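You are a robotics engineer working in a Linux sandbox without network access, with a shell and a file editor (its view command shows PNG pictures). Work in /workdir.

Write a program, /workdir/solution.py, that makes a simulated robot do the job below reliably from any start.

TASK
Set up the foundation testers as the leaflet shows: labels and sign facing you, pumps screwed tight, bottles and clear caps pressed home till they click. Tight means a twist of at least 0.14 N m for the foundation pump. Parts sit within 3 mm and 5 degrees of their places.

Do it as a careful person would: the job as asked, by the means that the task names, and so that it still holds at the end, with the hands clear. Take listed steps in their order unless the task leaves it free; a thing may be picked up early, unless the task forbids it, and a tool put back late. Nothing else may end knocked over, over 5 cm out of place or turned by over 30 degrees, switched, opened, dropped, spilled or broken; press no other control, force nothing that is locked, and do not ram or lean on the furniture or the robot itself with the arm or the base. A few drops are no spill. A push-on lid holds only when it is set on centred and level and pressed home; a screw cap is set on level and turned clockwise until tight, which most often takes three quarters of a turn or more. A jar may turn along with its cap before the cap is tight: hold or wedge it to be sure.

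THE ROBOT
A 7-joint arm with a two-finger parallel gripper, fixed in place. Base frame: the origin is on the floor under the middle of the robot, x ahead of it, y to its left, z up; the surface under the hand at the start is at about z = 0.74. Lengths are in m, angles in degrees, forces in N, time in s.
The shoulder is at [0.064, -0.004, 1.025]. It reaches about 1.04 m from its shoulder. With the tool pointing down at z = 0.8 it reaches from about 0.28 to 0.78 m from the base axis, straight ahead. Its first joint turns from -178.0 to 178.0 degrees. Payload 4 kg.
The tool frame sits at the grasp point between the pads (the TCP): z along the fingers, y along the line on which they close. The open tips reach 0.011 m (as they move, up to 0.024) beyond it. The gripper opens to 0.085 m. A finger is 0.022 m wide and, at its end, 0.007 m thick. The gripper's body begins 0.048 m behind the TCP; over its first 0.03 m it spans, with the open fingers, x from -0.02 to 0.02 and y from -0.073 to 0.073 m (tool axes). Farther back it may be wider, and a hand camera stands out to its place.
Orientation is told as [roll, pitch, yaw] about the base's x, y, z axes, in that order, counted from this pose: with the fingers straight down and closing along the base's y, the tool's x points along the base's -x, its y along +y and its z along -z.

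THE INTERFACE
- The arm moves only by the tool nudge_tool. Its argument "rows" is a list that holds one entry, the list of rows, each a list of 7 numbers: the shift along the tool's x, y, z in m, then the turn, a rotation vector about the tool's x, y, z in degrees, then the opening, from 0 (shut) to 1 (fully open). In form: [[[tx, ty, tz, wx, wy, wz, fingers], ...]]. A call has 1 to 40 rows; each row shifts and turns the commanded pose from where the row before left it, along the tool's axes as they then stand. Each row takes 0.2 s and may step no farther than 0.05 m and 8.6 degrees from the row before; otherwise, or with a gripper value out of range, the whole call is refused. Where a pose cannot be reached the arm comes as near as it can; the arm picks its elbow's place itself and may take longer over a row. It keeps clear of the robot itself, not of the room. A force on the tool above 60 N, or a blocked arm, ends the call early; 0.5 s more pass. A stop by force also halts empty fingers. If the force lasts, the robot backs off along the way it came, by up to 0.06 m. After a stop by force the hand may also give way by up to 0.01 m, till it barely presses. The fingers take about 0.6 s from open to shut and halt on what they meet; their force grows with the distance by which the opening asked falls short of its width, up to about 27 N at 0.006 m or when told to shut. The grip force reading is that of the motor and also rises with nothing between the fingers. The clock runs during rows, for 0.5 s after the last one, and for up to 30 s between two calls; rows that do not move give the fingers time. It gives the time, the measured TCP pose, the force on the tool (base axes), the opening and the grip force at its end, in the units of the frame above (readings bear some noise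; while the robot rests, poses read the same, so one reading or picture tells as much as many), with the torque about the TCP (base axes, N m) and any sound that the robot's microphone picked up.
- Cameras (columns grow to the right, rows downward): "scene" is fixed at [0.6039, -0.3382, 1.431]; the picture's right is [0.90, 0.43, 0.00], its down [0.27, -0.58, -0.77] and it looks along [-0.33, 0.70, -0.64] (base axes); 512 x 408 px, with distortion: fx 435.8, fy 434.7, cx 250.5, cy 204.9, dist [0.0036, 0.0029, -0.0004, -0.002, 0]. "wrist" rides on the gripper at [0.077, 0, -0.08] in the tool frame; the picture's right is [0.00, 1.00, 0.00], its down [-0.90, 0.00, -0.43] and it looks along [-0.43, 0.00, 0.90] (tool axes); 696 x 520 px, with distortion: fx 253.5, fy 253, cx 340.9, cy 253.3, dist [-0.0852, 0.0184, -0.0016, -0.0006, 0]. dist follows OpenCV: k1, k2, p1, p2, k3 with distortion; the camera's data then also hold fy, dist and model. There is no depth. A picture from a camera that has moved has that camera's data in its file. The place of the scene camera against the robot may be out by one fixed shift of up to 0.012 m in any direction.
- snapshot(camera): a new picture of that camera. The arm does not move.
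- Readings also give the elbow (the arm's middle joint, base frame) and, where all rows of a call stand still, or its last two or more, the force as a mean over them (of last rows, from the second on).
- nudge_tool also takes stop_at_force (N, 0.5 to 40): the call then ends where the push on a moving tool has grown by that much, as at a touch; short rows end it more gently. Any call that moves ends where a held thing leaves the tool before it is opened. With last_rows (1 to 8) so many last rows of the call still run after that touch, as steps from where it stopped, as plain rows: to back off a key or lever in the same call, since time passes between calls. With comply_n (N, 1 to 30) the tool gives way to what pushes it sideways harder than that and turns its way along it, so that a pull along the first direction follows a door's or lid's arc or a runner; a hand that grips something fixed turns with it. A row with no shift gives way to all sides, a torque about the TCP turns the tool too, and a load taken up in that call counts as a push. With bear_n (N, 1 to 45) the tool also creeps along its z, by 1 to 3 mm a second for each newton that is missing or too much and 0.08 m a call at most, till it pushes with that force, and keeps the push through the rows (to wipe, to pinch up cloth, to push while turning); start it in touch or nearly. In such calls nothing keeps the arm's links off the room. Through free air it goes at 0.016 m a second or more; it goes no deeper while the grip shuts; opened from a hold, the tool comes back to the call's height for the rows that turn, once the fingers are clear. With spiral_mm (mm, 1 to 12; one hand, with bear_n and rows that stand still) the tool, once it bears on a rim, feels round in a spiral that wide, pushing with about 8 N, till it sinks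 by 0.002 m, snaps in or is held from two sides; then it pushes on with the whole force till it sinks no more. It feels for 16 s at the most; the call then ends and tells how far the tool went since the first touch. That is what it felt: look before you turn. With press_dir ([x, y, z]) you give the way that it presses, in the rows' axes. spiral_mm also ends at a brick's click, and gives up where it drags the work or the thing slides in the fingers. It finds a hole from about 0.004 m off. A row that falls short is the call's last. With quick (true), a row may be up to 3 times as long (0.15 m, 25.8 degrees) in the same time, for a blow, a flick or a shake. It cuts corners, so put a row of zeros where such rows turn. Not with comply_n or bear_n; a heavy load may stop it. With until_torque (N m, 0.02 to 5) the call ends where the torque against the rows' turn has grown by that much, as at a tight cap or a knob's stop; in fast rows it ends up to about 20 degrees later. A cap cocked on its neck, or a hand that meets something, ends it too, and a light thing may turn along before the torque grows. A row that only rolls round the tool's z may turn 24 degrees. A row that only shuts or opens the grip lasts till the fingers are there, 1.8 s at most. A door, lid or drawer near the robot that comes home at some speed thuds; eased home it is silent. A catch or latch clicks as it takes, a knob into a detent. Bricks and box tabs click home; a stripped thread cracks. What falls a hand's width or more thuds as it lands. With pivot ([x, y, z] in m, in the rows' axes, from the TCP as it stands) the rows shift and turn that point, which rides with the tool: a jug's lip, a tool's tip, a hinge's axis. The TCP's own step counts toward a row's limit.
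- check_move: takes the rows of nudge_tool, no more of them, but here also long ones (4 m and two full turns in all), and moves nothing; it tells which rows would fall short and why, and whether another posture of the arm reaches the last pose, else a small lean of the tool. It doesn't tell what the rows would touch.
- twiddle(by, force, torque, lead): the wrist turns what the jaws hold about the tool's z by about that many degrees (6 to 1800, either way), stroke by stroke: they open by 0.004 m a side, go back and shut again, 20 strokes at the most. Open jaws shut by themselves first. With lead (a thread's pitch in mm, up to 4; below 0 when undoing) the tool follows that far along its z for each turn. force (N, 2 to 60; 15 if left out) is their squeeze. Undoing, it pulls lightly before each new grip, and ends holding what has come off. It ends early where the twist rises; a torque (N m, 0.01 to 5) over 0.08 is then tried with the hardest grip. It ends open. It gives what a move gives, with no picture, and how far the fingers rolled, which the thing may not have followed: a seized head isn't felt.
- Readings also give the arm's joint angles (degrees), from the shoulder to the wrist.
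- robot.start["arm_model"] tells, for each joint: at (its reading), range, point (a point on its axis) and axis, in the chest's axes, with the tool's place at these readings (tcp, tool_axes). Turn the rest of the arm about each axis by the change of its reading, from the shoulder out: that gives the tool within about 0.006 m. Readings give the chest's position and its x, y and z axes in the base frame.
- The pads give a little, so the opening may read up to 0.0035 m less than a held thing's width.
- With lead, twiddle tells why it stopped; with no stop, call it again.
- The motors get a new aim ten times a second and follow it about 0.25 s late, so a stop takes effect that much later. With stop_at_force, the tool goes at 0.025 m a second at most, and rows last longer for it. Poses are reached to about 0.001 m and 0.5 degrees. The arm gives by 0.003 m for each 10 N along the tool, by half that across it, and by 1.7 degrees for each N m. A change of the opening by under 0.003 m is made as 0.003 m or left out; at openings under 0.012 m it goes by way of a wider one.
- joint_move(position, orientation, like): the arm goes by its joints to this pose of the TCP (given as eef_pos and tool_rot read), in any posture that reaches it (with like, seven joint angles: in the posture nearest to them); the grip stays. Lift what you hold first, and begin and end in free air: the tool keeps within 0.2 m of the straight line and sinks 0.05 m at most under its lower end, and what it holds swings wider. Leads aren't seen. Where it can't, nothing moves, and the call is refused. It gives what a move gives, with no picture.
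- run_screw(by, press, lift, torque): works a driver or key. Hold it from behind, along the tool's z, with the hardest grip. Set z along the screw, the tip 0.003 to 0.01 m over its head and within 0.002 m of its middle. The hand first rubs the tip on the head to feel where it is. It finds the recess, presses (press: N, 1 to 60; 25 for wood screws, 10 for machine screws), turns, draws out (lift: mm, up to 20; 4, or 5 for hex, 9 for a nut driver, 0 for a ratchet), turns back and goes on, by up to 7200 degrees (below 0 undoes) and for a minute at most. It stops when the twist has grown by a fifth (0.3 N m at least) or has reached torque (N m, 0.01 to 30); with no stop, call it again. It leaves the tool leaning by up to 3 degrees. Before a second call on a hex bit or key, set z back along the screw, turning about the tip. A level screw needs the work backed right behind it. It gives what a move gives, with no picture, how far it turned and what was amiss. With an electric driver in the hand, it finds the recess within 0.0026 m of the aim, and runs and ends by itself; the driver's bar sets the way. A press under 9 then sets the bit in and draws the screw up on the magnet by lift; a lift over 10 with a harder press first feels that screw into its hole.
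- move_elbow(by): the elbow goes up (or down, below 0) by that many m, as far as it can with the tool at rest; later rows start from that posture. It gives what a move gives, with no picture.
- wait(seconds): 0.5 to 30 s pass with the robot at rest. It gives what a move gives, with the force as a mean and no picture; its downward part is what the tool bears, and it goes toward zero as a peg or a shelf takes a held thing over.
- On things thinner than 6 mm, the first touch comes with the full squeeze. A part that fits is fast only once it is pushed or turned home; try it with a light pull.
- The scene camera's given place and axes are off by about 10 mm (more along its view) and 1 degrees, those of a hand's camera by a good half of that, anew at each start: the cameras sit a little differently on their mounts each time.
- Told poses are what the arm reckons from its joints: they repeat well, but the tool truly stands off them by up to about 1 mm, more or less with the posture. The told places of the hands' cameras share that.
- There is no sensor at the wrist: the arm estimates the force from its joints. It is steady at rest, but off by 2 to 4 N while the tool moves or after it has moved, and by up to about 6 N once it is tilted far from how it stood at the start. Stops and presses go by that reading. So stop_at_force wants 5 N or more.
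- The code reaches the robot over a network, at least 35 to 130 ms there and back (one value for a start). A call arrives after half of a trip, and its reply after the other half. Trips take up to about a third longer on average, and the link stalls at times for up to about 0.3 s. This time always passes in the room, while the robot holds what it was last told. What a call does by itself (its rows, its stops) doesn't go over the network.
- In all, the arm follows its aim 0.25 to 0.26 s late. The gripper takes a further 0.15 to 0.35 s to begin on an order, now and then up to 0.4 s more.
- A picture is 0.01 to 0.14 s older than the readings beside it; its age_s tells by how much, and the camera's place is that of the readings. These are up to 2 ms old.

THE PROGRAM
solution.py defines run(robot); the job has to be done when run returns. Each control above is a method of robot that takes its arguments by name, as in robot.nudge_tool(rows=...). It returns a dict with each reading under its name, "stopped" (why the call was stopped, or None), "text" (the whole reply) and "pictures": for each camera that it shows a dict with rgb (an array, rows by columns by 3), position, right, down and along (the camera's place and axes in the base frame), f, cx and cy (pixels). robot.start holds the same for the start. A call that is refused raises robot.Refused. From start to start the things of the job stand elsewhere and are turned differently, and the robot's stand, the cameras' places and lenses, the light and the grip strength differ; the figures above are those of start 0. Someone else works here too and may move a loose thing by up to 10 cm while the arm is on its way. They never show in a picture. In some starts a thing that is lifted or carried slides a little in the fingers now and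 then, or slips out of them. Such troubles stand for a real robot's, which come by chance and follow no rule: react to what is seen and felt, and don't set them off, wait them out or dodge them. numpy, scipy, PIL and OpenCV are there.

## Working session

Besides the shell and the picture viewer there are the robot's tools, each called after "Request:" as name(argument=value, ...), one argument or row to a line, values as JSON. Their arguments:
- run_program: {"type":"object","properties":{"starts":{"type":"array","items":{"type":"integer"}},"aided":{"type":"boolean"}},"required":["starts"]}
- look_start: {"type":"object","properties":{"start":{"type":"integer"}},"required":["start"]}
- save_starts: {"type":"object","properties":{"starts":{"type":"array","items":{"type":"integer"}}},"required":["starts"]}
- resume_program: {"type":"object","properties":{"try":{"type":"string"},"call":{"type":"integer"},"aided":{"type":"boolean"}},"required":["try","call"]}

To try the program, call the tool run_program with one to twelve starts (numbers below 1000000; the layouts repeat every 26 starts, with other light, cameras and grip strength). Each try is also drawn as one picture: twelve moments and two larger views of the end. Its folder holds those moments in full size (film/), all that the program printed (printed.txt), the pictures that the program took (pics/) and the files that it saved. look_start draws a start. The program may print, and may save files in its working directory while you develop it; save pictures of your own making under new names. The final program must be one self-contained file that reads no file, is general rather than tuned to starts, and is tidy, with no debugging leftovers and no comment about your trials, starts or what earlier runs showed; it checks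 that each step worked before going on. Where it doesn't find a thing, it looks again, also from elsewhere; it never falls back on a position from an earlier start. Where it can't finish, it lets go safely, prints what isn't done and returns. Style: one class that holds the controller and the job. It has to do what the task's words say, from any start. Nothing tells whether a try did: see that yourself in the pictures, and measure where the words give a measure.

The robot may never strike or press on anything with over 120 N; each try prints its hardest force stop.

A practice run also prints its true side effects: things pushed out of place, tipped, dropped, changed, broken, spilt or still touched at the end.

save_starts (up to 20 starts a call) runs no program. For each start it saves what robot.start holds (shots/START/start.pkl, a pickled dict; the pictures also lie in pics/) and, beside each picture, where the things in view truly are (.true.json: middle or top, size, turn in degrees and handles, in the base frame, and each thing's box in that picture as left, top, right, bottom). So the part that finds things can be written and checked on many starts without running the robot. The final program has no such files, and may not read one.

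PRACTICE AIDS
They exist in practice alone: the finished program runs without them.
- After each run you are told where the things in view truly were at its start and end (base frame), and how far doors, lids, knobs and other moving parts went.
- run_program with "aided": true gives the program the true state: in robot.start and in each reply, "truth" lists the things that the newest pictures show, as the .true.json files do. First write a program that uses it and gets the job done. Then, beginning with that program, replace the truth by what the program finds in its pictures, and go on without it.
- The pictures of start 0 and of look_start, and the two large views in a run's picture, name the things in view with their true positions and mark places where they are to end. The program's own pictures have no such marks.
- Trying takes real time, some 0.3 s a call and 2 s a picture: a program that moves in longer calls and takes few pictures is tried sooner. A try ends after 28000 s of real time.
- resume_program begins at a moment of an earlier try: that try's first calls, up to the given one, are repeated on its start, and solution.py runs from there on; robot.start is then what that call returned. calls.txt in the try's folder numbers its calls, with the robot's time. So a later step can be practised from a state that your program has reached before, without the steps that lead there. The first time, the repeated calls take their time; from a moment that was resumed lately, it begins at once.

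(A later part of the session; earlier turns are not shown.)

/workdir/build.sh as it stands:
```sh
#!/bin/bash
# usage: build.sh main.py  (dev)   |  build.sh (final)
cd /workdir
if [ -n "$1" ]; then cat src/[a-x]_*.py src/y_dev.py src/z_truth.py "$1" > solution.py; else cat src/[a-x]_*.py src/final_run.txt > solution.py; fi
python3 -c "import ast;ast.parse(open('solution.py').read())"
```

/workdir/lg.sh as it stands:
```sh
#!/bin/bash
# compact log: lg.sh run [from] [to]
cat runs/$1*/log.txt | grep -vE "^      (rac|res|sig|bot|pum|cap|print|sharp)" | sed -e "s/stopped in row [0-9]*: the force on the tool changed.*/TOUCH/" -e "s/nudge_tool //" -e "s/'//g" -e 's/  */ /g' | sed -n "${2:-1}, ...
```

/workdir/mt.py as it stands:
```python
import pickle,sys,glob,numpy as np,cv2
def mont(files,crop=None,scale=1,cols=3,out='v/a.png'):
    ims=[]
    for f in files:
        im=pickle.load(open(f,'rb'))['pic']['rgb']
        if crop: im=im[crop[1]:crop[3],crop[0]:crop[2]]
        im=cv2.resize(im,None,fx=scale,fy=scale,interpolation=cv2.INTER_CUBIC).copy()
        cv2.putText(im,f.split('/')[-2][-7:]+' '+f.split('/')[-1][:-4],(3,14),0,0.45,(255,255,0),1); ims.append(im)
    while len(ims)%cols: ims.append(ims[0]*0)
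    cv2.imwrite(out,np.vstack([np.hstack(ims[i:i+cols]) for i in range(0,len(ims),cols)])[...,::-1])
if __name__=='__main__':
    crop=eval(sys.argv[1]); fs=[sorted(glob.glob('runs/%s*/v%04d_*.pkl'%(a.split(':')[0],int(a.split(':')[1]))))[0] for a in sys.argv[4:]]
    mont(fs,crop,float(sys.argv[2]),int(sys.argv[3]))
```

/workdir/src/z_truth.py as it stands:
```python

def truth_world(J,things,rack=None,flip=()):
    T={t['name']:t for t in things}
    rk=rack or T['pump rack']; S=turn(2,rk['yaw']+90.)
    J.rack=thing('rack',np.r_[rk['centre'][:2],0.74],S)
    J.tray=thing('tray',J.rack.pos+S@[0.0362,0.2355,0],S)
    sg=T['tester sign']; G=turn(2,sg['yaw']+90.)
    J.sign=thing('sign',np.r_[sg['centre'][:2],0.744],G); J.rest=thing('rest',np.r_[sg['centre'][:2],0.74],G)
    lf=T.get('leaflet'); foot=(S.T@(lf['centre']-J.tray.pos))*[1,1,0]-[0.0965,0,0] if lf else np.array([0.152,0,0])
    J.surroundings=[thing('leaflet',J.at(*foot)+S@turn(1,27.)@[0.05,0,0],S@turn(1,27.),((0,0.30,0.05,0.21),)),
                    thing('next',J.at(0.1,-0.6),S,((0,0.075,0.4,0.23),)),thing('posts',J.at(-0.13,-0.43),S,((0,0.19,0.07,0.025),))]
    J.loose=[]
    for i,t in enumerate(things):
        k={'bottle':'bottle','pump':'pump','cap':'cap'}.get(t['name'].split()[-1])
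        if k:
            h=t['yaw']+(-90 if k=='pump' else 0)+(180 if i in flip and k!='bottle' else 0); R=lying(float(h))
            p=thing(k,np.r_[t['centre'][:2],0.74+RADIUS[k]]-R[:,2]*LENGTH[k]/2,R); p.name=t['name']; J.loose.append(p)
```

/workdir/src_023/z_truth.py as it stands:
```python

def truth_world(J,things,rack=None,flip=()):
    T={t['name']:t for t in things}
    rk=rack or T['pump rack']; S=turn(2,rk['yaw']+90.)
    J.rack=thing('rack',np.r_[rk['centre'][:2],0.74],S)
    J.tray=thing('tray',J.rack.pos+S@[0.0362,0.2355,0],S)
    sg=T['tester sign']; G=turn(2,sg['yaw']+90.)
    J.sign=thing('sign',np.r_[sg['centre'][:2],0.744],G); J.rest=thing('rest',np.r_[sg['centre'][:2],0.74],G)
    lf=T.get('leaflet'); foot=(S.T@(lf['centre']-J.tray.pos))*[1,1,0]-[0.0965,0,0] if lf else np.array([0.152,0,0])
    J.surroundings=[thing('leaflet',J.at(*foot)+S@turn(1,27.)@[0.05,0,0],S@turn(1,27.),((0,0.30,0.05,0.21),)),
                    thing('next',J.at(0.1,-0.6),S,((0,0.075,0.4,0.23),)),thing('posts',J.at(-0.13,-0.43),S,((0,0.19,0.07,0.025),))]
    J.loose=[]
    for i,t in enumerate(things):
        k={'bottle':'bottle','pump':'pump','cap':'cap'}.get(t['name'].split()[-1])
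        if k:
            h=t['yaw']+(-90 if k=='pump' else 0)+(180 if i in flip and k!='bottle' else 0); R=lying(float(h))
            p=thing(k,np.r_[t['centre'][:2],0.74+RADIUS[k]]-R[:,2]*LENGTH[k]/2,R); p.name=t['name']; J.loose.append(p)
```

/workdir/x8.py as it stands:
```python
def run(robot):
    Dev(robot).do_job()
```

```bash
cd /workdir; for s in 28 48 49 50; do echo "--- $s"; ./lg.sh 027_start$s 1 100 150; done
```

```text
--- 28
survey #29 t=52 (100s) gain 0.94 tray sup 0.96 yaw 45.03 [0.5516 0.2905 0.74 ] [ 0.6 6.1 -1. -0.2 0.2 -0.3]
== sign #29 t=52
 sign before sig^ d(2.2,-0.9,0.0) y90 t1 s0.00/0
 sign seen #37 sig^ d(-0.8,-0.9,0.0) y90 t1 s0.87/63
 take #37 t=85 sign cost 0.3 lean - open 0.043 [53. 56. 0. 31. 0. 93. 82.]
 still rest s0.99/50 shift 0.2
 carry cost 0.0 w 0.0028 [ 31. 44. 0. 55. 0. 82. 104.]
 held #47 sig^ d(-0.7,-0.4,0.2) y90 t0 s0.00/0
 #55 {stop_at_force: 6} z=0.9037 F=[-1.0, -0.7, -0.3] w=0.0028 ["TOUCH
 let go at [ 1.6 -0.2 0.1]
 left #58 sig^ d(1.4,-0.7,0.0) y90 t1 s0.87/63
RESULT left [32.4 -0.7 90. ] 1 [0.75, 0.91]
RESULT pushed -1 [28.2 -0.7 90. ] 3 [0.75, 0.91]
RESULT pushed 1 [35.3 -0.7 90. ] 3 [0.75, 0.91]
--- 48
survey #27 t=50 (93s) gain 0.76 tray sup 0.99 yaw 45.02 [0.5173 0.2548 0.74 ] [-1. 0.2 0.9 0.3 0.1 -0.3]
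== sign #27 t=50
 sign before sig^ d(1.5,-0.2,0.0) y90 t1 s0.00/0
 sign seen #36 sig^ d(-1.1,1.0,0.0) y90 t1 s0.94/143
 take #36 t=81 sign cost 0.1 lean - open 0.043 [56. 29. 0. 83. 0. 68. 51.]
 still rest s1.00/55 shift 0.5
 carry cost 0.1 w 0.0029 [ 30. 36. 0. 68. -0. 75. 105.]
 held #45 sig^ d(-0.4,0.2,0.2) y90 t0 s0.00/0
 #49 {stop_at_force: 6} z=0.9039 F=[0.0, -1.7, -1.0] w=0.0029 ["TOUCH
 let go at [ 1.5 -0.3 -0.1]
 left #52 sig^ d(0.7,1.0,0.0) y90 t1 s0.94/143
RESULT left [31.7 1. 90. ] 1 [0.75, 0.91]
RESULT pushed -1 [27.5 1. 90. ] 3 [0.75, 0.91]
RESULT pushed 1 [34.6 1. 90. ] 3 [0.75, 0.91]
--- 49
survey #29 t=53 (100s) gain 0.91 tray sup 0.89 yaw 45.05 [0.4806 0.4327 0.74 ] [-6.6 7.4 -2.2 -0.5 0.6 -0.2]
== sign #29 t=53
 sign before sig^ d(1.6,-1.9,0.0) y90 t1 s0.00/0
 sign seen #40 sig^ d(-1.4,-1.4,0.0) y90 t1 s0.83/70
 take #40 t=88 sign cost 2.8 lean - open 0.043 [ 42. 66. 0. 26. -45. 90. 92.]
 still rest s1.00/22 shift 0.8
 carry cost 0.4 w 0.0029 [ 26. 59. 0. 40. -42. 97. 110.]
 held #50 sig^ d(-0.1,-0.5,-0.2) y90 t0 s0.00/0
 #55 {stop_at_force: 6} z=0.9003 F=[0.9, -1.9, 1.4] w=0.0031 ["TOUCH
 let go at [ 1.4 -0.3 0.1]
 left #58 sig^ d(2.0,-1.5,0.0) y90 t1 s0.83/70
RESULT left [33. -1.5 90. ] 1 [0.75, 0.91]
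RESULT pushed -1 [28.1 -0.8 90. ] 3 [0.75, 0.91]
RESULT pushed 1 [34.5 -1.5 90. ] 3 [0.75, 0.91]
--- 50
survey #48 t=101 (161s) gain 1.09 tray sup 0.95 yaw 45.08 [0.5164 0.3975 0.74 ] [ 2.5 -2.3 -4. -0.7 0.1 0.1]
== sign #48 t=101
 sign before sig^ d(1.1,-1.2,0.0) y90 t1 s0.00/0
 sign seen #60 sig^ d(-2.1,-1.0,0.0) y90 t1 s0.91/81
 take #60 t=141 sign cost 3.8 lean - open 0.043 [ 43. 69. 0. 21. -45. 92. 91.]
 still rest s1.00/31 shift 1.2
 carry cost 1.1 w 0.0028 [ 22. 63. 0. 31. -42. 103. 110.]
 held #70 sig^ d(0.7,-0.5,-0.1) y90 t0 s0.00/0
 #74 {stop_at_force: 6} z=0.9004 F=[-3.8, -0.4, -2.1] w=0.0031 ["TOUCH
 let go at [ 1. 0.2 -0.3]
 left #77 sig^ d(0.9,-0.1,0.0) y90 t1 s0.91/81
RESULT left [31.9 -0.1 90. ] 1 [0.75, 0.91]
RESULT pushed -1 [27.7 -0.1 90. ] 3 [0.75, 0.91]
 #89 {stop_at_force: 5} z=0.9100 F=[-4.5, -1.2, -2.3] w=0.0403 ["TOUCH
RESULT pushed 1 [34. -0.8 90. ] 3 [0.75, 0.91]
```

```bash
cd /workdir && ./build.sh x8.py
```

```text
(no output)
```

Request:
run_program(
  starts=[52,58,66,74,61,77],
  aided=true,
)

```text
start 52: the program ran to its end; ended at 1742 s after 767 calls; force stops 0; side effects: none; picture: runs/028_start52/film.png
truly, at the start (base frame, m): tester sign middle [0.312, 0.602, 0.824], turned -45.0 degrees; square ivory bottle middle [0.203, 0.49, 0.758], turned -69.0 degrees; foundation pump middle [0.501, 0.054, 0.753], turned -84.0 degrees; clear pump cap middle [0.331, 0.258, 0.756], turned 110.0 degrees; square honey bottle middle [0.232, 0.346, 0.758], turned 57.0 degrees; foundation pump middle [0.367, 0.296, 0.753], turned 13.0 degrees; clear pump cap middle [0.108, 0.41, 0.756], turned -159.0 degrees; square mocha bottle middle [0.376, 0.172, 0.758], turned -132.0 degrees; foundation pump middle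 [0.605, 0.109, 0.753], turned -54.0 degrees; clear pump cap middle [0.545, 0.274, 0.756], turned -104.0 degrees; leaflet middle [0.586, 0.536, 0.873], turned -45.0 degrees; sign rest middle [0.311, 0.601, 0.753], turned -45.0 degrees; pump rack middle [0.552, 0.17, 0.771], turned -45.0 degrees
truly, at the end (base frame, m): tester sign middle [0.433, 0.385, 0.83], turned -45.0 degrees; square ivory bottle middle [0.356, 0.4, 0.789], turned -45.0 degrees; foundation pump middle [0.45, 0.307, 0.807], turned 180.0 degrees; clear pump cap middle [0.45, 0.307, 0.837], turned -138.0 degrees; square honey bottle middle [0.403, 0.354, 0.789], turned -45.0 degrees; foundation pump middle [0.403, 0.354, 0.807], turned 0.0 degrees; clear pump cap middle [0.403, 0.354, 0.837], turned 178.0 degrees; square mocha bottle middle [0.45, 0.307, 0.789], turned -45.0 degrees; foundation pump middle [0.605, 0.109, 0.753], turned -54.0 degrees; clear pump cap middle [0.545, 0.274, 0.756], turned -104.0 degrees; leaflet middle [0.586, 0.536, 0.873], turned -45.0 degrees; pump rack middle [0.552, 0.17, 0.771], turned -45.0 degrees; sign rest middle [0.313, 0.603, 0.753], turned -45.0 degrees
Setback: the bottle slipped out of the fingers.
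Setback: no loose bottle was found.
Setback: no grip was found on the pump.
Setback: no grip was found on the pump.
Setback: no grip was found on the pump.
Setback: no grip was found on the pump.
Setback: no grip was found on the pump.
Setback: no grip was found on the pump.
Setback: no grip was found on the pump.
Not done: the ivory pump, the ivory cap.

start 58: the program ran to its end; ended at 1485 s after 650 calls; force stops 0; side effects: none; picture: runs/028_start58/film.png
truly, at the start (base frame, m): tester sign middle [0.446, 0.596, 0.824], turned -45.0 degrees; square ivory bottle middle [0.478, 0.243, 0.758], turned -56.0 degrees; foundation pump middle [0.564, 0.155, 0.753], turned -34.0 degrees; clear pump cap middle [0.474, 0.466, 0.756], turned -53.0 degrees; square honey bottle middle [0.56, 0.477, 0.758], turned 43.0 degrees; foundation pump middle [0.408, 0.195, 0.753], turned -131.0 degrees; clear pump cap middle [0.613, 0.051, 0.756], turned 177.0 degrees; square mocha bottle middle [0.32, 0.45, 0.758], turned 33.0 degrees; foundation pump middle [0.745, 0.286, 0.753], turned 61.0 degrees; clear pump cap middle [0.668, 0.236, 0.756], turned -95.0 degrees; sign rest middle [0.445, 0.595, 0.753], turned -45.0 degrees
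truly, at the end (base frame, m): tester sign middle [0.575, 0.385, 0.83], turned -45.0 degrees; square ivory bottle middle [0.498, 0.4, 0.789], turned -45.0 degrees; foundation pump middle [0.544, 0.354, 0.807], turned 15.0 degrees; clear pump cap middle [0.591, 0.307, 0.837], turned -106.0 degrees; square honey bottle middle [0.544, 0.354, 0.789], turned -45.0 degrees; foundation pump middle [0.498, 0.4, 0.807], turned -15.0 degrees; clear pump cap middle [0.498, 0.4, 0.837], turned -118.0 degrees; square mocha bottle middle [0.591, 0.307, 0.789], turned -45.0 degrees; foundation pump middle [0.591, 0.307, 0.807], turned 15.0 degrees; clear pump cap middle [0.544, 0.354, 0.837], turned -164.0 degrees; leaflet middle [0.714, 0.54, 0.873], turned -45.0 degrees; sign rest middle [0.447, 0.597, 0.753], turned -46.0 degrees; pump rack middle [0.693, 0.17, 0.771], turned -45.0 degrees
The testers are set up.

start 66: the program ran to its end; ended at 1862 s after 842 calls; force stops 0; side effects: none; picture: runs/028_start66/film.png
truly, at the start (base frame, m): tester sign middle [0.304, 0.505, 0.824], turned -24.0 degrees; square ivory bottle middle [0.465, 0.445, 0.758], turned -100.0 degrees; foundation pump middle [0.573, 0.315, 0.753], turned -4.0 degrees; clear pump cap middle [0.568, 0.222, 0.756], turned -9.0 degrees; square honey bottle middle [0.325, 0.237, 0.758], turned -85.0 degrees; foundation pump middle [0.694, 0.219, 0.753], turned -135.0 degrees; clear pump cap middle [0.386, 0.164, 0.756], turned 140.0 degrees; square mocha bottle middle [0.231, 0.355, 0.758], turned -160.0 degrees; foundation pump middle [0.538, 0.319, 0.753], turned 41.0 degrees; clear pump cap middle [0.452, 0.134, 0.756], turned -58.0 degrees; sign rest middle [0.304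, 0.504, 0.753], turned -24.0 degrees
truly, at the end (base frame, m): tester sign middle [0.466, 0.345, 0.83], turned -45.0 degrees; square ivory bottle middle [0.392, 0.365, 0.789], turned -44.0 degrees; foundation pump middle [0.485, 0.272, 0.807], turned 165.0 degrees; clear pump cap middle [0.568, 0.222, 0.756], turned -9.0 degrees; square honey bottle middle [0.438, 0.318, 0.789], turned -45.0 degrees; foundation pump middle [0.392, 0.365, 0.807], turned 151.0 degrees; clear pump cap middle [0.392, 0.365, 0.837], turned -47.0 degrees; square mocha bottle middle [0.485, 0.272, 0.789], turned -44.0 degrees; foundation pump middle [0.538, 0.319, 0.753], turned 41.0 degrees; clear pump cap middle [0.485, 0.272, 0.837], turned 138.0 degrees; leaflet middle [0.621, 0.501, 0.873], turned -45.0 degrees; pump rack middle [0.587, 0.134, 0.771], turned -45.0 degrees; sign rest middle [0.304, 0.505, 0.753], turned -23.0 degrees
Setback: the bottle is not where it was seen.
Setback: no clear way for the arm.
Setback: no clear way for the arm.
Setback: no clear way for the arm.
Setback: the arm did not get where it was sent.
Setback: the arm did not get where it was sent.
Setback: no grip was found on the pump.
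Setback: no grip was found on the pump.
Setback: no grip was found on the pump.
Setback: no grip was found on the pump.
Setback: no grip was found on the pump.
Setback: no grip was found on the pump.
Not done: the honey pump, the honey cap.

start 74: the program ran to its end; ended at 2653 s after 1144 calls; force stops 0; side effects: none; picture: runs/028_start74/film.png
truly, at the start (base frame, m): tester sign middle [0.337, 0.41, 0.824], turned -74.0 degrees; square ivory bottle middle [0.326, 0.24, 0.758], turned -103.0 degrees; foundation pump middle [0.647, 0.148, 0.753], turned -66.0 degrees; clear pump cap middle [0.231, 0.352, 0.756], turned 129.0 degrees; square honey bottle middle [0.486, 0.04, 0.758], turned 125.0 degrees; foundation pump middle [0.757, 0.054, 0.753], turned -57.0 degrees; clear pump cap middle [0.532, 0.104, 0.756], turned 92.0 degrees; square mocha bottle middle [0.187, 0.27, 0.758], turned -172.0 degrees; foundation pump middle [0.516, 0.384, 0.753], turned -141.0 degrees; clear pump cap middle [0.583, 0.309, 0.756], turned 153.0 degrees; pump rack middle [0.658, 0.064, 0.771], turned -45.0 degrees
truly, at the end (base frame, m): tester sign middle [0.539, 0.278, 0.83], turned -45.0 degrees; square ivory bottle middle [0.764, 0.045, 0.758], turned -130.0 degrees; foundation pump middle [0.556, 0.201, 0.807], turned -30.0 degrees; clear pump cap middle [0.509, 0.247, 0.837], turned 151.0 degrees; square honey bottle middle [0.509, 0.247, 0.789], turned -45.0 degrees; foundation pump middle [0.869, 0.104, 0.752], turned -43.0 degrees; clear pump cap middle [0.532, 0.104, 0.756], turned 92.0 degrees; square mocha bottle middle [0.556, 0.201, 0.789], turned -45.0 degrees; foundation pump middle [0.509, 0.247, 0.807], turned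 45.0 degrees; clear pump cap middle [0.556, 0.201, 0.837], turned -45.0 degrees; leaflet middle [0.734, 0.361, 0.873], turned -46.0 degrees; pump rack middle [0.658, 0.064, 0.771], turned -45.0 degrees; sign rest middle [0.337, 0.41, 0.753], turned -74.0 degrees
Setback: the bottle did not come down where it should.
Setback: the bottle slipped out of the fingers.
Setback: the arm did not get where it was sent.
Setback: no loose bottle was found.
Setback: no clear way for the arm.
Setback: no clear way for the arm.
Setback: the bottle is not where it was seen.
Setback: the fingers did not get the bottle.
Setback: no grip was found on the bottle.
Setback: no clear way for the arm.
Setback: no clear way for the arm.
Setback: no clear way for the arm.
Setback: no clear way for the arm.
Setback: no clear way for the arm.
Not done: the ivory bottle, the ivory pump, the ivory cap.

start 61: the program ran to its end; ended at 2061 s after 934 calls; force stops 0; side effects: none; picture: runs/028_start61/film.png
truly, at the start (base frame, m): tester sign middle [0.478, 0.475, 0.824], turned -71.0 degrees; square ivory bottle middle [0.514, 0.591, 0.758], turned -29.0 degrees; foundation pump middle [0.624, -0.062, 0.753], turned -129.0 degrees; clear pump cap middle [0.532, 0.158, 0.756], turned 132.0 degrees; square honey bottle middle [0.382, 0.248, 0.758], turned -80.0 degrees; foundation pump middle [0.549, 0.038, 0.753], turned -172.0 degrees; clear pump cap middle [0.386, 0.386, 0.756], turned 56.0 degrees; square mocha bottle middle [0.637, 0.351, 0.758], turned 34.0 degrees; foundation pump middle [0.463, 0.194, 0.753], turned 171.0 degrees; clear pump cap middle [0.738, 0.239, 0.756], turned -23.0 degrees; grooved post middle [0.766, -0.163, 0.834], turned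 -45.0 degrees; pump rack middle [0.728, 0.064, 0.771], turned -45.0 degrees; grooved post middle [0.822, -0.107, 0.834], turned -45.0 degrees; globe bulb middle [0.794, -0.228, 0.782], turned -45.0 degrees
truly, at the end (base frame, m): tester sign middle [0.611, 0.278, 0.83], turned -45.0 degrees; square ivory bottle middle [0.514, 0.591, 0.758], turned -29.0 degrees; foundation pump middle [0.626, 0.201, 0.807], turned -29.0 degrees; clear pump cap middle [0.58, 0.247, 0.837], turned -147.0 degrees; square honey bottle middle [0.58, 0.247, 0.789], turned -45.0 degrees; foundation pump middle [0.534, -0.036, 0.753], turned 112.0 degrees; clear pump cap middle [0.386, 0.386, 0.756], turned 56.0 degrees; square mocha bottle middle [0.626, 0.201, 0.789], turned -45.0 degrees; foundation pump middle [0.58, 0.247, 0.807], turned -15.0 degrees; clear pump cap middle [0.626, 0.201, 0.837], turned -106.0 degrees; leaflet middle [0.761, 0.438, 0.873], turned -45.0 degrees; pump rack middle [0.73, 0.065, 0.771], turned -45.0 degrees; sign rest middle [0.478, 0.475, 0.753], turned -71.0 degrees
Setback: no clear way for the arm.
Setback: no grip was found on the bottle.
Setback: no grip was found on the bottle.
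Setback: no grip was found on the bottle.
Setback: no grip was found on the bottle.
Setback: no clear way for the arm.
Setback: no grip was found on the bottle.
Setback: the fingers did not get the pump.
Setback: the pump does not stand where it was left.
Setback: the arm did not get where it was sent.
Setback: the pump is not where it was seen.
Not done: the ivory bottle, the ivory pump, the ivory cap.

start 77: the program ran to its end; ended at 1745 s after 784 calls; force stops 0; side effects: none; picture: runs/028_start77/film.png
truly, at the start (base frame, m): tester sign middle [0.529, 0.52, 0.824], turned -45.0 degrees; square ivory bottle middle [0.392, 0.246, 0.758], turned -33.0 degrees; foundation pump middle [0.577, 0.186, 0.753], turned -114.0 degrees; clear pump cap middle [0.442, 0.365, 0.756], turned -75.0 degrees; square honey bottle middle [0.654, 0.397, 0.758], turned 130.0 degrees; foundation pump middle [0.85, 0.222, 0.753], turned 43.0 degrees; clear pump cap middle [0.734, 0.32, 0.756], turned -46.0 degrees; square mocha bottle middle [0.49, 0.423, 0.758], turned -26.0 degrees; foundation pump middle [0.585, 0.079, 0.753], turned -152.0 degrees; clear pump cap middle [0.471, 0.19, 0.756], turned -33.0 degrees; pump rack middle [0.764, 0.099, 0.771], turned -45.0 degrees
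truly, at the end (base frame, m): tester sign middle [0.529, 0.52, 0.824], turned -45.0 degrees; square ivory bottle middle [0.569, 0.33, 0.789], turned -45.0 degrees; foundation pump middle [0.662, 0.236, 0.807], turned 45.0 degrees; clear pump cap middle [0.569, 0.33, 0.837], turned -119.0 degrees; square honey bottle middle [0.615, 0.283, 0.789], turned -45.0 degrees; foundation pump middle [0.615, 0.283, 0.807], turned 90.0 degrees; clear pump cap middle [0.615, 0.283, 0.837], turned -90.0 degrees; square mocha bottle middle [0.662, 0.236, 0.789], turned -45.0 degrees; foundation pump middle [0.569, 0.33, 0.807], turned 75.0 degrees; clear pump cap middle [0.662, 0.236, 0.837], turned -133.0 degrees; leaflet middle [0.798, 0.466, 0.873], turned -45.0 degrees; sign rest middle [0.528, 0.519, 0.753], turned -45.0 degrees; pump rack middle [0.764, 0.1, 0.771], turned -45.0 degrees
Setback: the fingers did not get the bottle.
Setback: the hand cannot bring the sign to its place.
Setback: the hand cannot bring the sign to its place.
Setback: the hand cannot bring the sign to its place.
Setback: the hand cannot bring the sign to its place.
Setback: the hand cannot bring the sign to its place.
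Setback: the hand cannot bring the sign to its place.
Not done: the sign.
```

```bash
cd /workdir; for s in 52 58 66 74 61 77; do echo "--- $s"; cat runs/028_start$s/printed.txt | tail -12 | cut -c1-150; done
```

```text
--- 52
Setback: the bottle slipped out of the fingers.
Setback: no loose bottle was found.
Setback: no grip was found on the pump.
Setback: no grip was found on the pump.
Setback: no grip was found on the pump.
Setback: no grip was found on the pump.
Setback: no grip was found on the pump.
Setback: no grip was found on the pump.
Setback: no grip was found on the pump.
Not done: the ivory pump, the ivory cap.
--- 58
The testers are set up.
--- 66
Setback: no clear way for the arm.
Setback: no clear way for the arm.
Setback: no clear way for the arm.
Setback: the arm did not get where it was sent.
Setback: the arm did not get where it was sent.
Setback: no grip was found on the pump.
Setback: no grip was found on the pump.
Setback: no grip was found on the pump.
Setback: no grip was found on the pump.
Setback: no grip was found on the pump.
Setback: no grip was found on the pump.
Not done: the honey pump, the honey cap.
--- 74
Setback: no loose bottle was found.
Setback: no clear way for the arm.
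Setback: no clear way for the arm.
Setback: the bottle is not where it was seen.
Setback: the fingers did not get the bottle.
Setback: no grip was found on the bottle.
Setback: no clear way for the arm.
Setback: no clear way for the arm.
Setback: no clear way for the arm.
Setback: no clear way for the arm.
Setback: no clear way for the arm.
Not done: the ivory bottle, the ivory pump, the ivory cap.
--- 61
Setback: no clear way for the arm.
Setback: no grip was found on the bottle.
Setback: no grip was found on the bottle.
Setback: no grip was found on the bottle.
Setback: no grip was found on the bottle.
Setback: no clear way for the arm.
Setback: no grip was found on the bottle.
Setback: the fingers did not get the pump.
Setback: the pump does not stand where it was left.
Setback: the arm did not get where it was sent.
Setback: the pump is not where it was seen.
Not done: the ivory bottle, the ivory pump, the ivory cap.
--- 77
Setback: the fingers did not get the bottle.
Setback: the hand cannot bring the sign to its place.
Setback: the hand cannot bring the sign to its place.
Setback: the hand cannot bring the sign to its place.
Setback: the hand cannot bring the sign to its place.
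Setback: the hand cannot bring the sign to its place.
Setback: the hand cannot bring the sign to its place.
Not done: the sign.
```

```bash
cd /workdir; cat > sb.sh <<'EOF'
#!/bin/bash
# lines before each setback
./lg.sh $1 1 2000 ${3:-130} | grep -vE "^survey|let go|^ still ra" | grep -B${2:-4} SETBACK | uniq
EOF
chmod +x sb.sh; echo 52; ./sb.sh 028_start52 4 | head -24; echo 66; ./sb.sh 028_start66 4 | head -40; echo 77; ./sb.sh 028_start77 4 | head -12
```

```text
52
 round #68 n=4 bot^i=i-0.17 d(-0.2,-0.8,-0.5) y179 t0 s0.85/142
 label True bot^i=i-0.17 d(-0.2,-0.8,-0.5) y89 t0 s0.85/142
 take #68 t=139 bottle cost 1.0 lean - open 0.076 [ 2. 29. -20. 91. 11. 62. 154.]
 #73 {} z=0.9186 F=[-0.5, -1.0, -1.5] w=0.0000 [stopped in row 5: the held thing left the tool; the commanded pose is now the meas
!! SETBACK #73 the bottle slipped out of the fingers
--
 held #249 bot^?=m9.00 d(0.3,-0.0,0.2) y90 t0 s0.00/0
 #256 {bear_n: 26} z=0.8125 F=[-4.9, -5.9, 25.2] w=0.0360 [heard: snap]
 left #259 bot^m=m-1.32 d(0.1,-0.2,0.5) y90 t0 s0.94/171
== bottle #259 t=540
!! SETBACK #259 no loose bottle was found
--
 #411 twiddle {by: 360, force: 25, lead: 3.0, torque: 0.26} z=0.8435 F=[2.2, -1.6, -0.8] w=0.0384 [fingers rolled: 0.0, strokes: 2
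 left #414 pum^ d(0.1,0.3,0.3) y15 t0 s0.82/249
== pump #414 t=932
 inspect #420 pum d(0.5,-0.6,0.0) y90 t90 s0.80/80
!! SETBACK #420 no grip was found on the pump
--
 #513 twiddle {by: 360, force: 25, lead: 3.0, torque: 0.26} z=0.8423 F=[1.3, -1.4, -1.2] w=0.0384 [fingers rolled: 0.0, strokes: 2
 left #516 pum^ d(0.1,-0.2,0.3) y135 t0 s0.83/102
== pump #516 t=1215
 inspect #522 pum d(0.5,-0.8,0.0) y90 t90 s0.77/73
!! SETBACK #522 no grip was found on the pump
== pump #540 t=1261
66
 held #143 bot^?=m9.00 d(-0.0,0.7,-0.7) y89 t0 s0.00/0
 #146 {bear_n: 26} z=0.8121 F=[-2.7, -2.4, 25.8] w=0.0360 [heard: snap]
 left #149 bot^m=m-1.00 d(1.5,1.1,0.5) y89 t0 s0.85/171
== bottle #149 t=296
!! SETBACK #156 the bottle is not where it was seen
--
 #276 {stop_at_force: 6} z=0.7712 F=[0.3, -0.5, 2.4] w=0.0256 ["TOUCH
 left #279 pum d(-0.6,1.4,0.0) y-90 t90 s0.68/97
 inspect #285 pum d(0.4,1.7,0.0) y-90 t90 s0.68/97
 take #285 t=565 pump cost 5.6 lean 52.0 open 0.046 [ 91. 57. 0. 78. -144. -86. 32.]
!! SETBACK #290 no clear way for the arm
== pump #309 t=610
 inspect #315 pum d(0.4,1.5,0.0) y-90 t90 s0.76/136
 take #315 t=635 pump cost 6.2 lean 52.0 open 0.046 [ 91. 57. 0. 78. -143. -86. 32.]
!! SETBACK #320 no clear way for the arm
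== pump #339 t=680
 inspect #345 pum d(0.5,1.7,0.0) y-90 t90 s0.79/148
 take #345 t=708 pump cost 6.4 lean 52.0 open 0.046 [ 91. 57. 0. 78. -144. -86. 32.]
!! SETBACK #350 no clear way for the arm
--
 #458 {} z=1.0153 F=[1.6, -1.5, -1.7] w=0.0853 ["stopped in row 1: the arm was blocked (arm near the robots body); the commanded p
 REFUSED joint_move it found no way there; nothing moved [101. 24. 33. 111. -59. -4. -61.]
 REFUSED joint_move it found no way there; nothing moved [102. 24. 35. 110. -56. -1. -66.]
 #459 {} z=1.0151 F=[1.3, -1.4, -1.5] w=0.0853 ["out of reach, approached as far as the arm can: row 1 (row 1: the arm would meet 
!! SETBACK #459 the arm did not get where it was sent
--
 REFUSED joint_move it found no way there; nothing moved [104. 23. 40. 110. -45. 9. -80.]
 REFUSED joint_move it found no way there; nothing moved [101. 23. 38. 110. -43. 11. -84.]
 REFUSED joint_move it found no way there; nothing moved [104. 23. 40. 110. -45. 9. -80.]
 #491 {} z=1.0037 F=[1.9, -2.0, -1.4] w=0.0853 ["stopped in row 2: the arm was blocked (arm near the robots body); the commanded p
!! SETBACK #491 the arm did not get where it was sent
--
 #555 twiddle {by: 360, force: 25, lead: 3.0, torque: 0.26} z=0.8459 F=[1.0, -1.2, -0.1] w=0.0389 [fingers rolled: 31.0, strokes: 
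 left #558 pum^ d(1.5,1.1,0.3) y-105 t0 s0.79/213
== pump #558 t=1299
 inspect #564 pum d(1.6,1.3,0.0) y90 t90 s0.72/121
!! SETBACK #564 no grip was found on the pump
== pump #583 t=1348
 inspect #589 pum d(1.6,1.6,0.0) y90 t90 s0.75/143
!! SETBACK #589 no grip was found on the pump
77
== bottle #30 t=52
 inspect #35 boti=i-0.14 d(0.7,0.4,0.0) y1 t90 s0.89/153
 take #35 t=77 bottle cost 1.2 lean 45.0 open 0.056 [ 1. 54. -20. 84. -17. 75. 139.]
 still bottle s1.00/36 shift 0.2
!! SETBACK #42 the fingers did not get the bottle
--
 left #619 cap^ d(0.1,-0.1,0.5) y165 t0 s0.88/101
== sign #619 t=1434
 sign before sig^ d(1.0,-0.3,0.0) y90 t1 s0.00/0
 sign seen #633 sig^ d(-1.5,-0.4,0.0) y90 t1 s0.97/101
!! SETBACK #633 the hand cannot bring the sign to its place
== sign #653 t=1495
```

```bash
cd /workdir && echo 74; ./sb.sh 028_start74 5 | head -60; echo 61; ./sb.sh 028_start61 4 | head -60
```

```text
74
 still bottle s0.98/36 shift 0.7
 carry cost 1.4 w 0.0361 [ 39. 31. 0. 110. 18. 43. 67.]
 held #110 bot?=m9.00 d(-0.3,-0.1,-23.6) y133 t90 s0.00/0
 #116 {stop_at_force: 6} z=0.7933 F=[-0.3, -0.7, 3.7] w=0.0361 ["TOUCH
 #117 {stop_at_force: 6} z=0.7930 F=[-0.1, -0.8, 2.3] w=0.0361 ["TOUCH
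!! SETBACK #117 the bottle did not come down where it should
--
 still bottle s0.89/34 shift 1.8
 round #217 n=4 bot^i=i-0.05 d(-0.6,-1.0,-0.5) y179 t0 s0.94/158
 label True bot^i=i-0.05 d(-0.6,-1.0,-0.5) y89 t0 s0.94/158
 take #217 t=440 bottle cost 0.8 lean - open 0.076 [ 8. 49. 0. 52. -0. 79. -84.]
 #224 {} z=0.9225 F=[-1.3, -2.0, 0.3] w=0.0000 [stopped in row 5: the held thing left the tool; the commanded pose is now the meas
!! SETBACK #224 the bottle slipped out of the fingers
--
 #283 {stop_at_force: 6} z=0.7698 F=[2.6, -2.0, 3.9] w=0.0361 ["TOUCH
 left #286 botm=m-1.30 d(0.9,1.3,0.0) y0 t90 s0.80/50
 inspect #291 botm=m-1.30 d(-0.1,-1.0,0.0) y-1 t90 s0.80/50
 take #291 t=610 bottle cost 1.8 lean 30.0 open 0.056 [ 7. 37. 0. 106. -35. 54. -43.]
 still bottle s1.00/73 shift 0.3
!! SETBACK #302 the arm did not get where it was sent
--
 carry cost 2.5 w 0.0361 [ 34. 40. 20. 82. -15. 61. -146.]
 held #396 bot^?=m9.00 d(-0.5,-0.8,-2.1) y90 t0 s0.00/0
 #400 {bear_n: 26} z=0.8146 F=[-2.6, -4.4, 24.9] w=0.0361 [heard: snap]
 left #403 bot^m=m-1.36 d(0.2,-1.1,0.5) y90 t0 s0.72/148
== bottle #403 t=841
!! SETBACK #403 no loose bottle was found
== bottle #440 t=918
!! SETBACK #442 no clear way for the arm
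== bottle #482 t=1009
!! SETBACK #484 no clear way for the arm
== bottle #522 t=1104
!! SETBACK #527 the bottle is not where it was seen
== bottle #568 t=1202
 inspect #575 boti=i9.00 d(-7.7,-81.0,0.0) y85 t90 s0.64/46
 take #575 t=1233 bottle cost 8.1 lean 0.0 open 0.024 [ 7. 64. 0. 38. 0. 78. 128.]
 still bottle s1.00/24 shift 4.6
!! SETBACK #581 the fingers did not get the bottle
== bottle #620 t=1327
 inspect #628 boti=i-0.27 d(-0.9,-1.3,0.0) y-10 t90 s0.91/116
!! SETBACK #628 no grip was found on the bottle
--
 #752 twiddle {by: 360, force: 25, lead: 3.0, torque: 0.26} z=0.8442 F=[1.5, -0.5, 3.7] w=0.0387 [fingers rolled: 1.0, strokes: 2,
 left #755 pum^ d(0.2,-1.1,0.3) y-15 t0 s0.81/208
== cap #755 t=1787
 inspect #764 cap d(-0.4,-1.2,0.0) y180 t90 s0.70/79
 take #764 t=1808 cap cost 1.6 lean 45.0 open 0.052 [ 28. 38. 0. 123. 117. -51. -23.]
!! SETBACK #769 no clear way for the arm
== cap #804 t=1887
 inspect #812 cap d(-0.4,-1.5,0.0) y180 t90 s0.72/47
 take #812 t=1923 cap cost 1.9 lean 45.0 open 0.052 [ 28. 38. 0. 123. 116. -51. -23.]
!! SETBACK #817 no clear way for the arm
== cap #856 t=2007
 inspect #864 cap d(-0.3,-1.6,0.0) y179 t90 s0.70/47
 take #864 t=2043 cap cost 2.0 lean 45.0 open 0.052 [ 28. 38. 0. 124. -64. 51. -23.]
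!! SETBACK #869 no clear way for the arm
== cap #908 t=2126
 inspect #916 cap d(-0.3,-1.4,0.0) y180 t90 s0.72/44
 take #916 t=2171 cap cost 2.3 lean 45.0 open 0.052 [ 28. 38. 0. 123. 117. -51. -23.]
!! SETBACK #921 no clear way for the arm
61
== bottle #118 t=238
 inspect #128 boti=i-0.15 d(-0.9,-0.9,0.0) y1 t90 s0.80/149
 take #128 t=254 bottle cost 6.4 lean 0.0 open 0.042 [52. 68. 0. 29. -1. 75. 99.]
 #132 {stop_at_force: 20} z=0.9943 F=[-0.7, -1.0, -0.1] w=0.0851 [out of reach, approached as far as the arm can: row 1 (row 1: jo
!! SETBACK #132 no clear way for the arm
--
 #277 {bear_n: 26} z=0.8117 F=[-13.2, -2.7, 24.4] w=0.0358 [heard: snap]
 left #280 bot^m=m-1.16 d(-1.2,0.2,0.5) y90 t0 s0.72/152
== bottle #280 t=555
 inspect #290 boti=i-0.03 d(-0.9,-1.0,0.0) y1 t90 s0.84/161
!! SETBACK #290 no grip was found on the bottle
== bottle #310 t=608
 inspect #315 boti=m9.00 d(-49.0,162.1,31.0) y-0 t0 s0.61/26
!! SETBACK #315 no grip was found on the bottle
== bottle #353 t=693
 inspect #363 boti=i-0.04 d(-0.9,-1.1,0.0) y0 t90 s0.88/154
!! SETBACK #363 no grip was found on the bottle
== bottle #383 t=768
 inspect #387 boti=m9.00 d(-49.5,162.1,31.0) y-0 t0 s0.59/24
!! SETBACK #387 no grip was found on the bottle
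== bottle #406 t=822
 inspect #412 boti=i0.18 d(-0.8,-0.4,0.0) y1 t90 s0.88/24
 take #412 t=843 bottle cost 8.0 lean 0.0 open 0.042 [ 52. 68. 0. 30. -1. 75. 100.]
 #416 {stop_at_force: 20} z=0.9926 F=[-0.8, -0.1, -0.4] w=0.0851 [out of reach, approached as far as the arm can: row 1 (row 1: jo
!! SETBACK #416 no clear way for the arm
== bottle #435 t=882
 inspect #442 boti=i-0.13 d(-0.9,-1.1,0.0) y0 t90 s0.94/47
!! SETBACK #442 no grip was found on the bottle
--
 #474 {stop_at_force: 6} z=0.8342 F=[1.0, 0.4, 0.4] w=0.0253 ["TOUCH
 #475 {stop_at_force: 6} z=0.8328 F=[0.8, 0.1, 1.2] w=0.0253 ["TOUCH
 left #478 pum^ d(10.2,10.2,21.2) y-90 t90 s0.78/163
 take #478 t=969 pump cost 0.5 lean - open 0.066 [ 2. 51. 0. 54. 0. 75. -2.]
!! SETBACK #483 the fingers did not get the pump
== pump #503 t=1013
 still pump s0.21/-18 shift 2.0
!! SETBACK #518 the pump does not stand where it was left
== pump #560 t=1126
 inspect #568 pum d(-0.6,-0.5,0.0) y-89 t90 s0.83/259
 take #568 t=1160 pump cost 7.8 lean 37.0 open 0.046 [ 43. 55. 0. 71. 22. 85. -150.]
 still pump s0.96/69 shift 0.0
!! SETBACK #580 the arm did not get where it was sent
--
 held #584 pum d(1.1,1.0,1.8) y-66 t97 s0.00/0
 #586 {stop_at_force: 6} z=0.7698 F=[-0.1, 0.1, 1.2] w=0.0253 ["TOUCH
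 left #589 pum d(-1.3,-1.2,0.0) y-90 t90 s0.83/259
== pump #630 t=1297
!! SETBACK #638 the pump is not where it was seen
```

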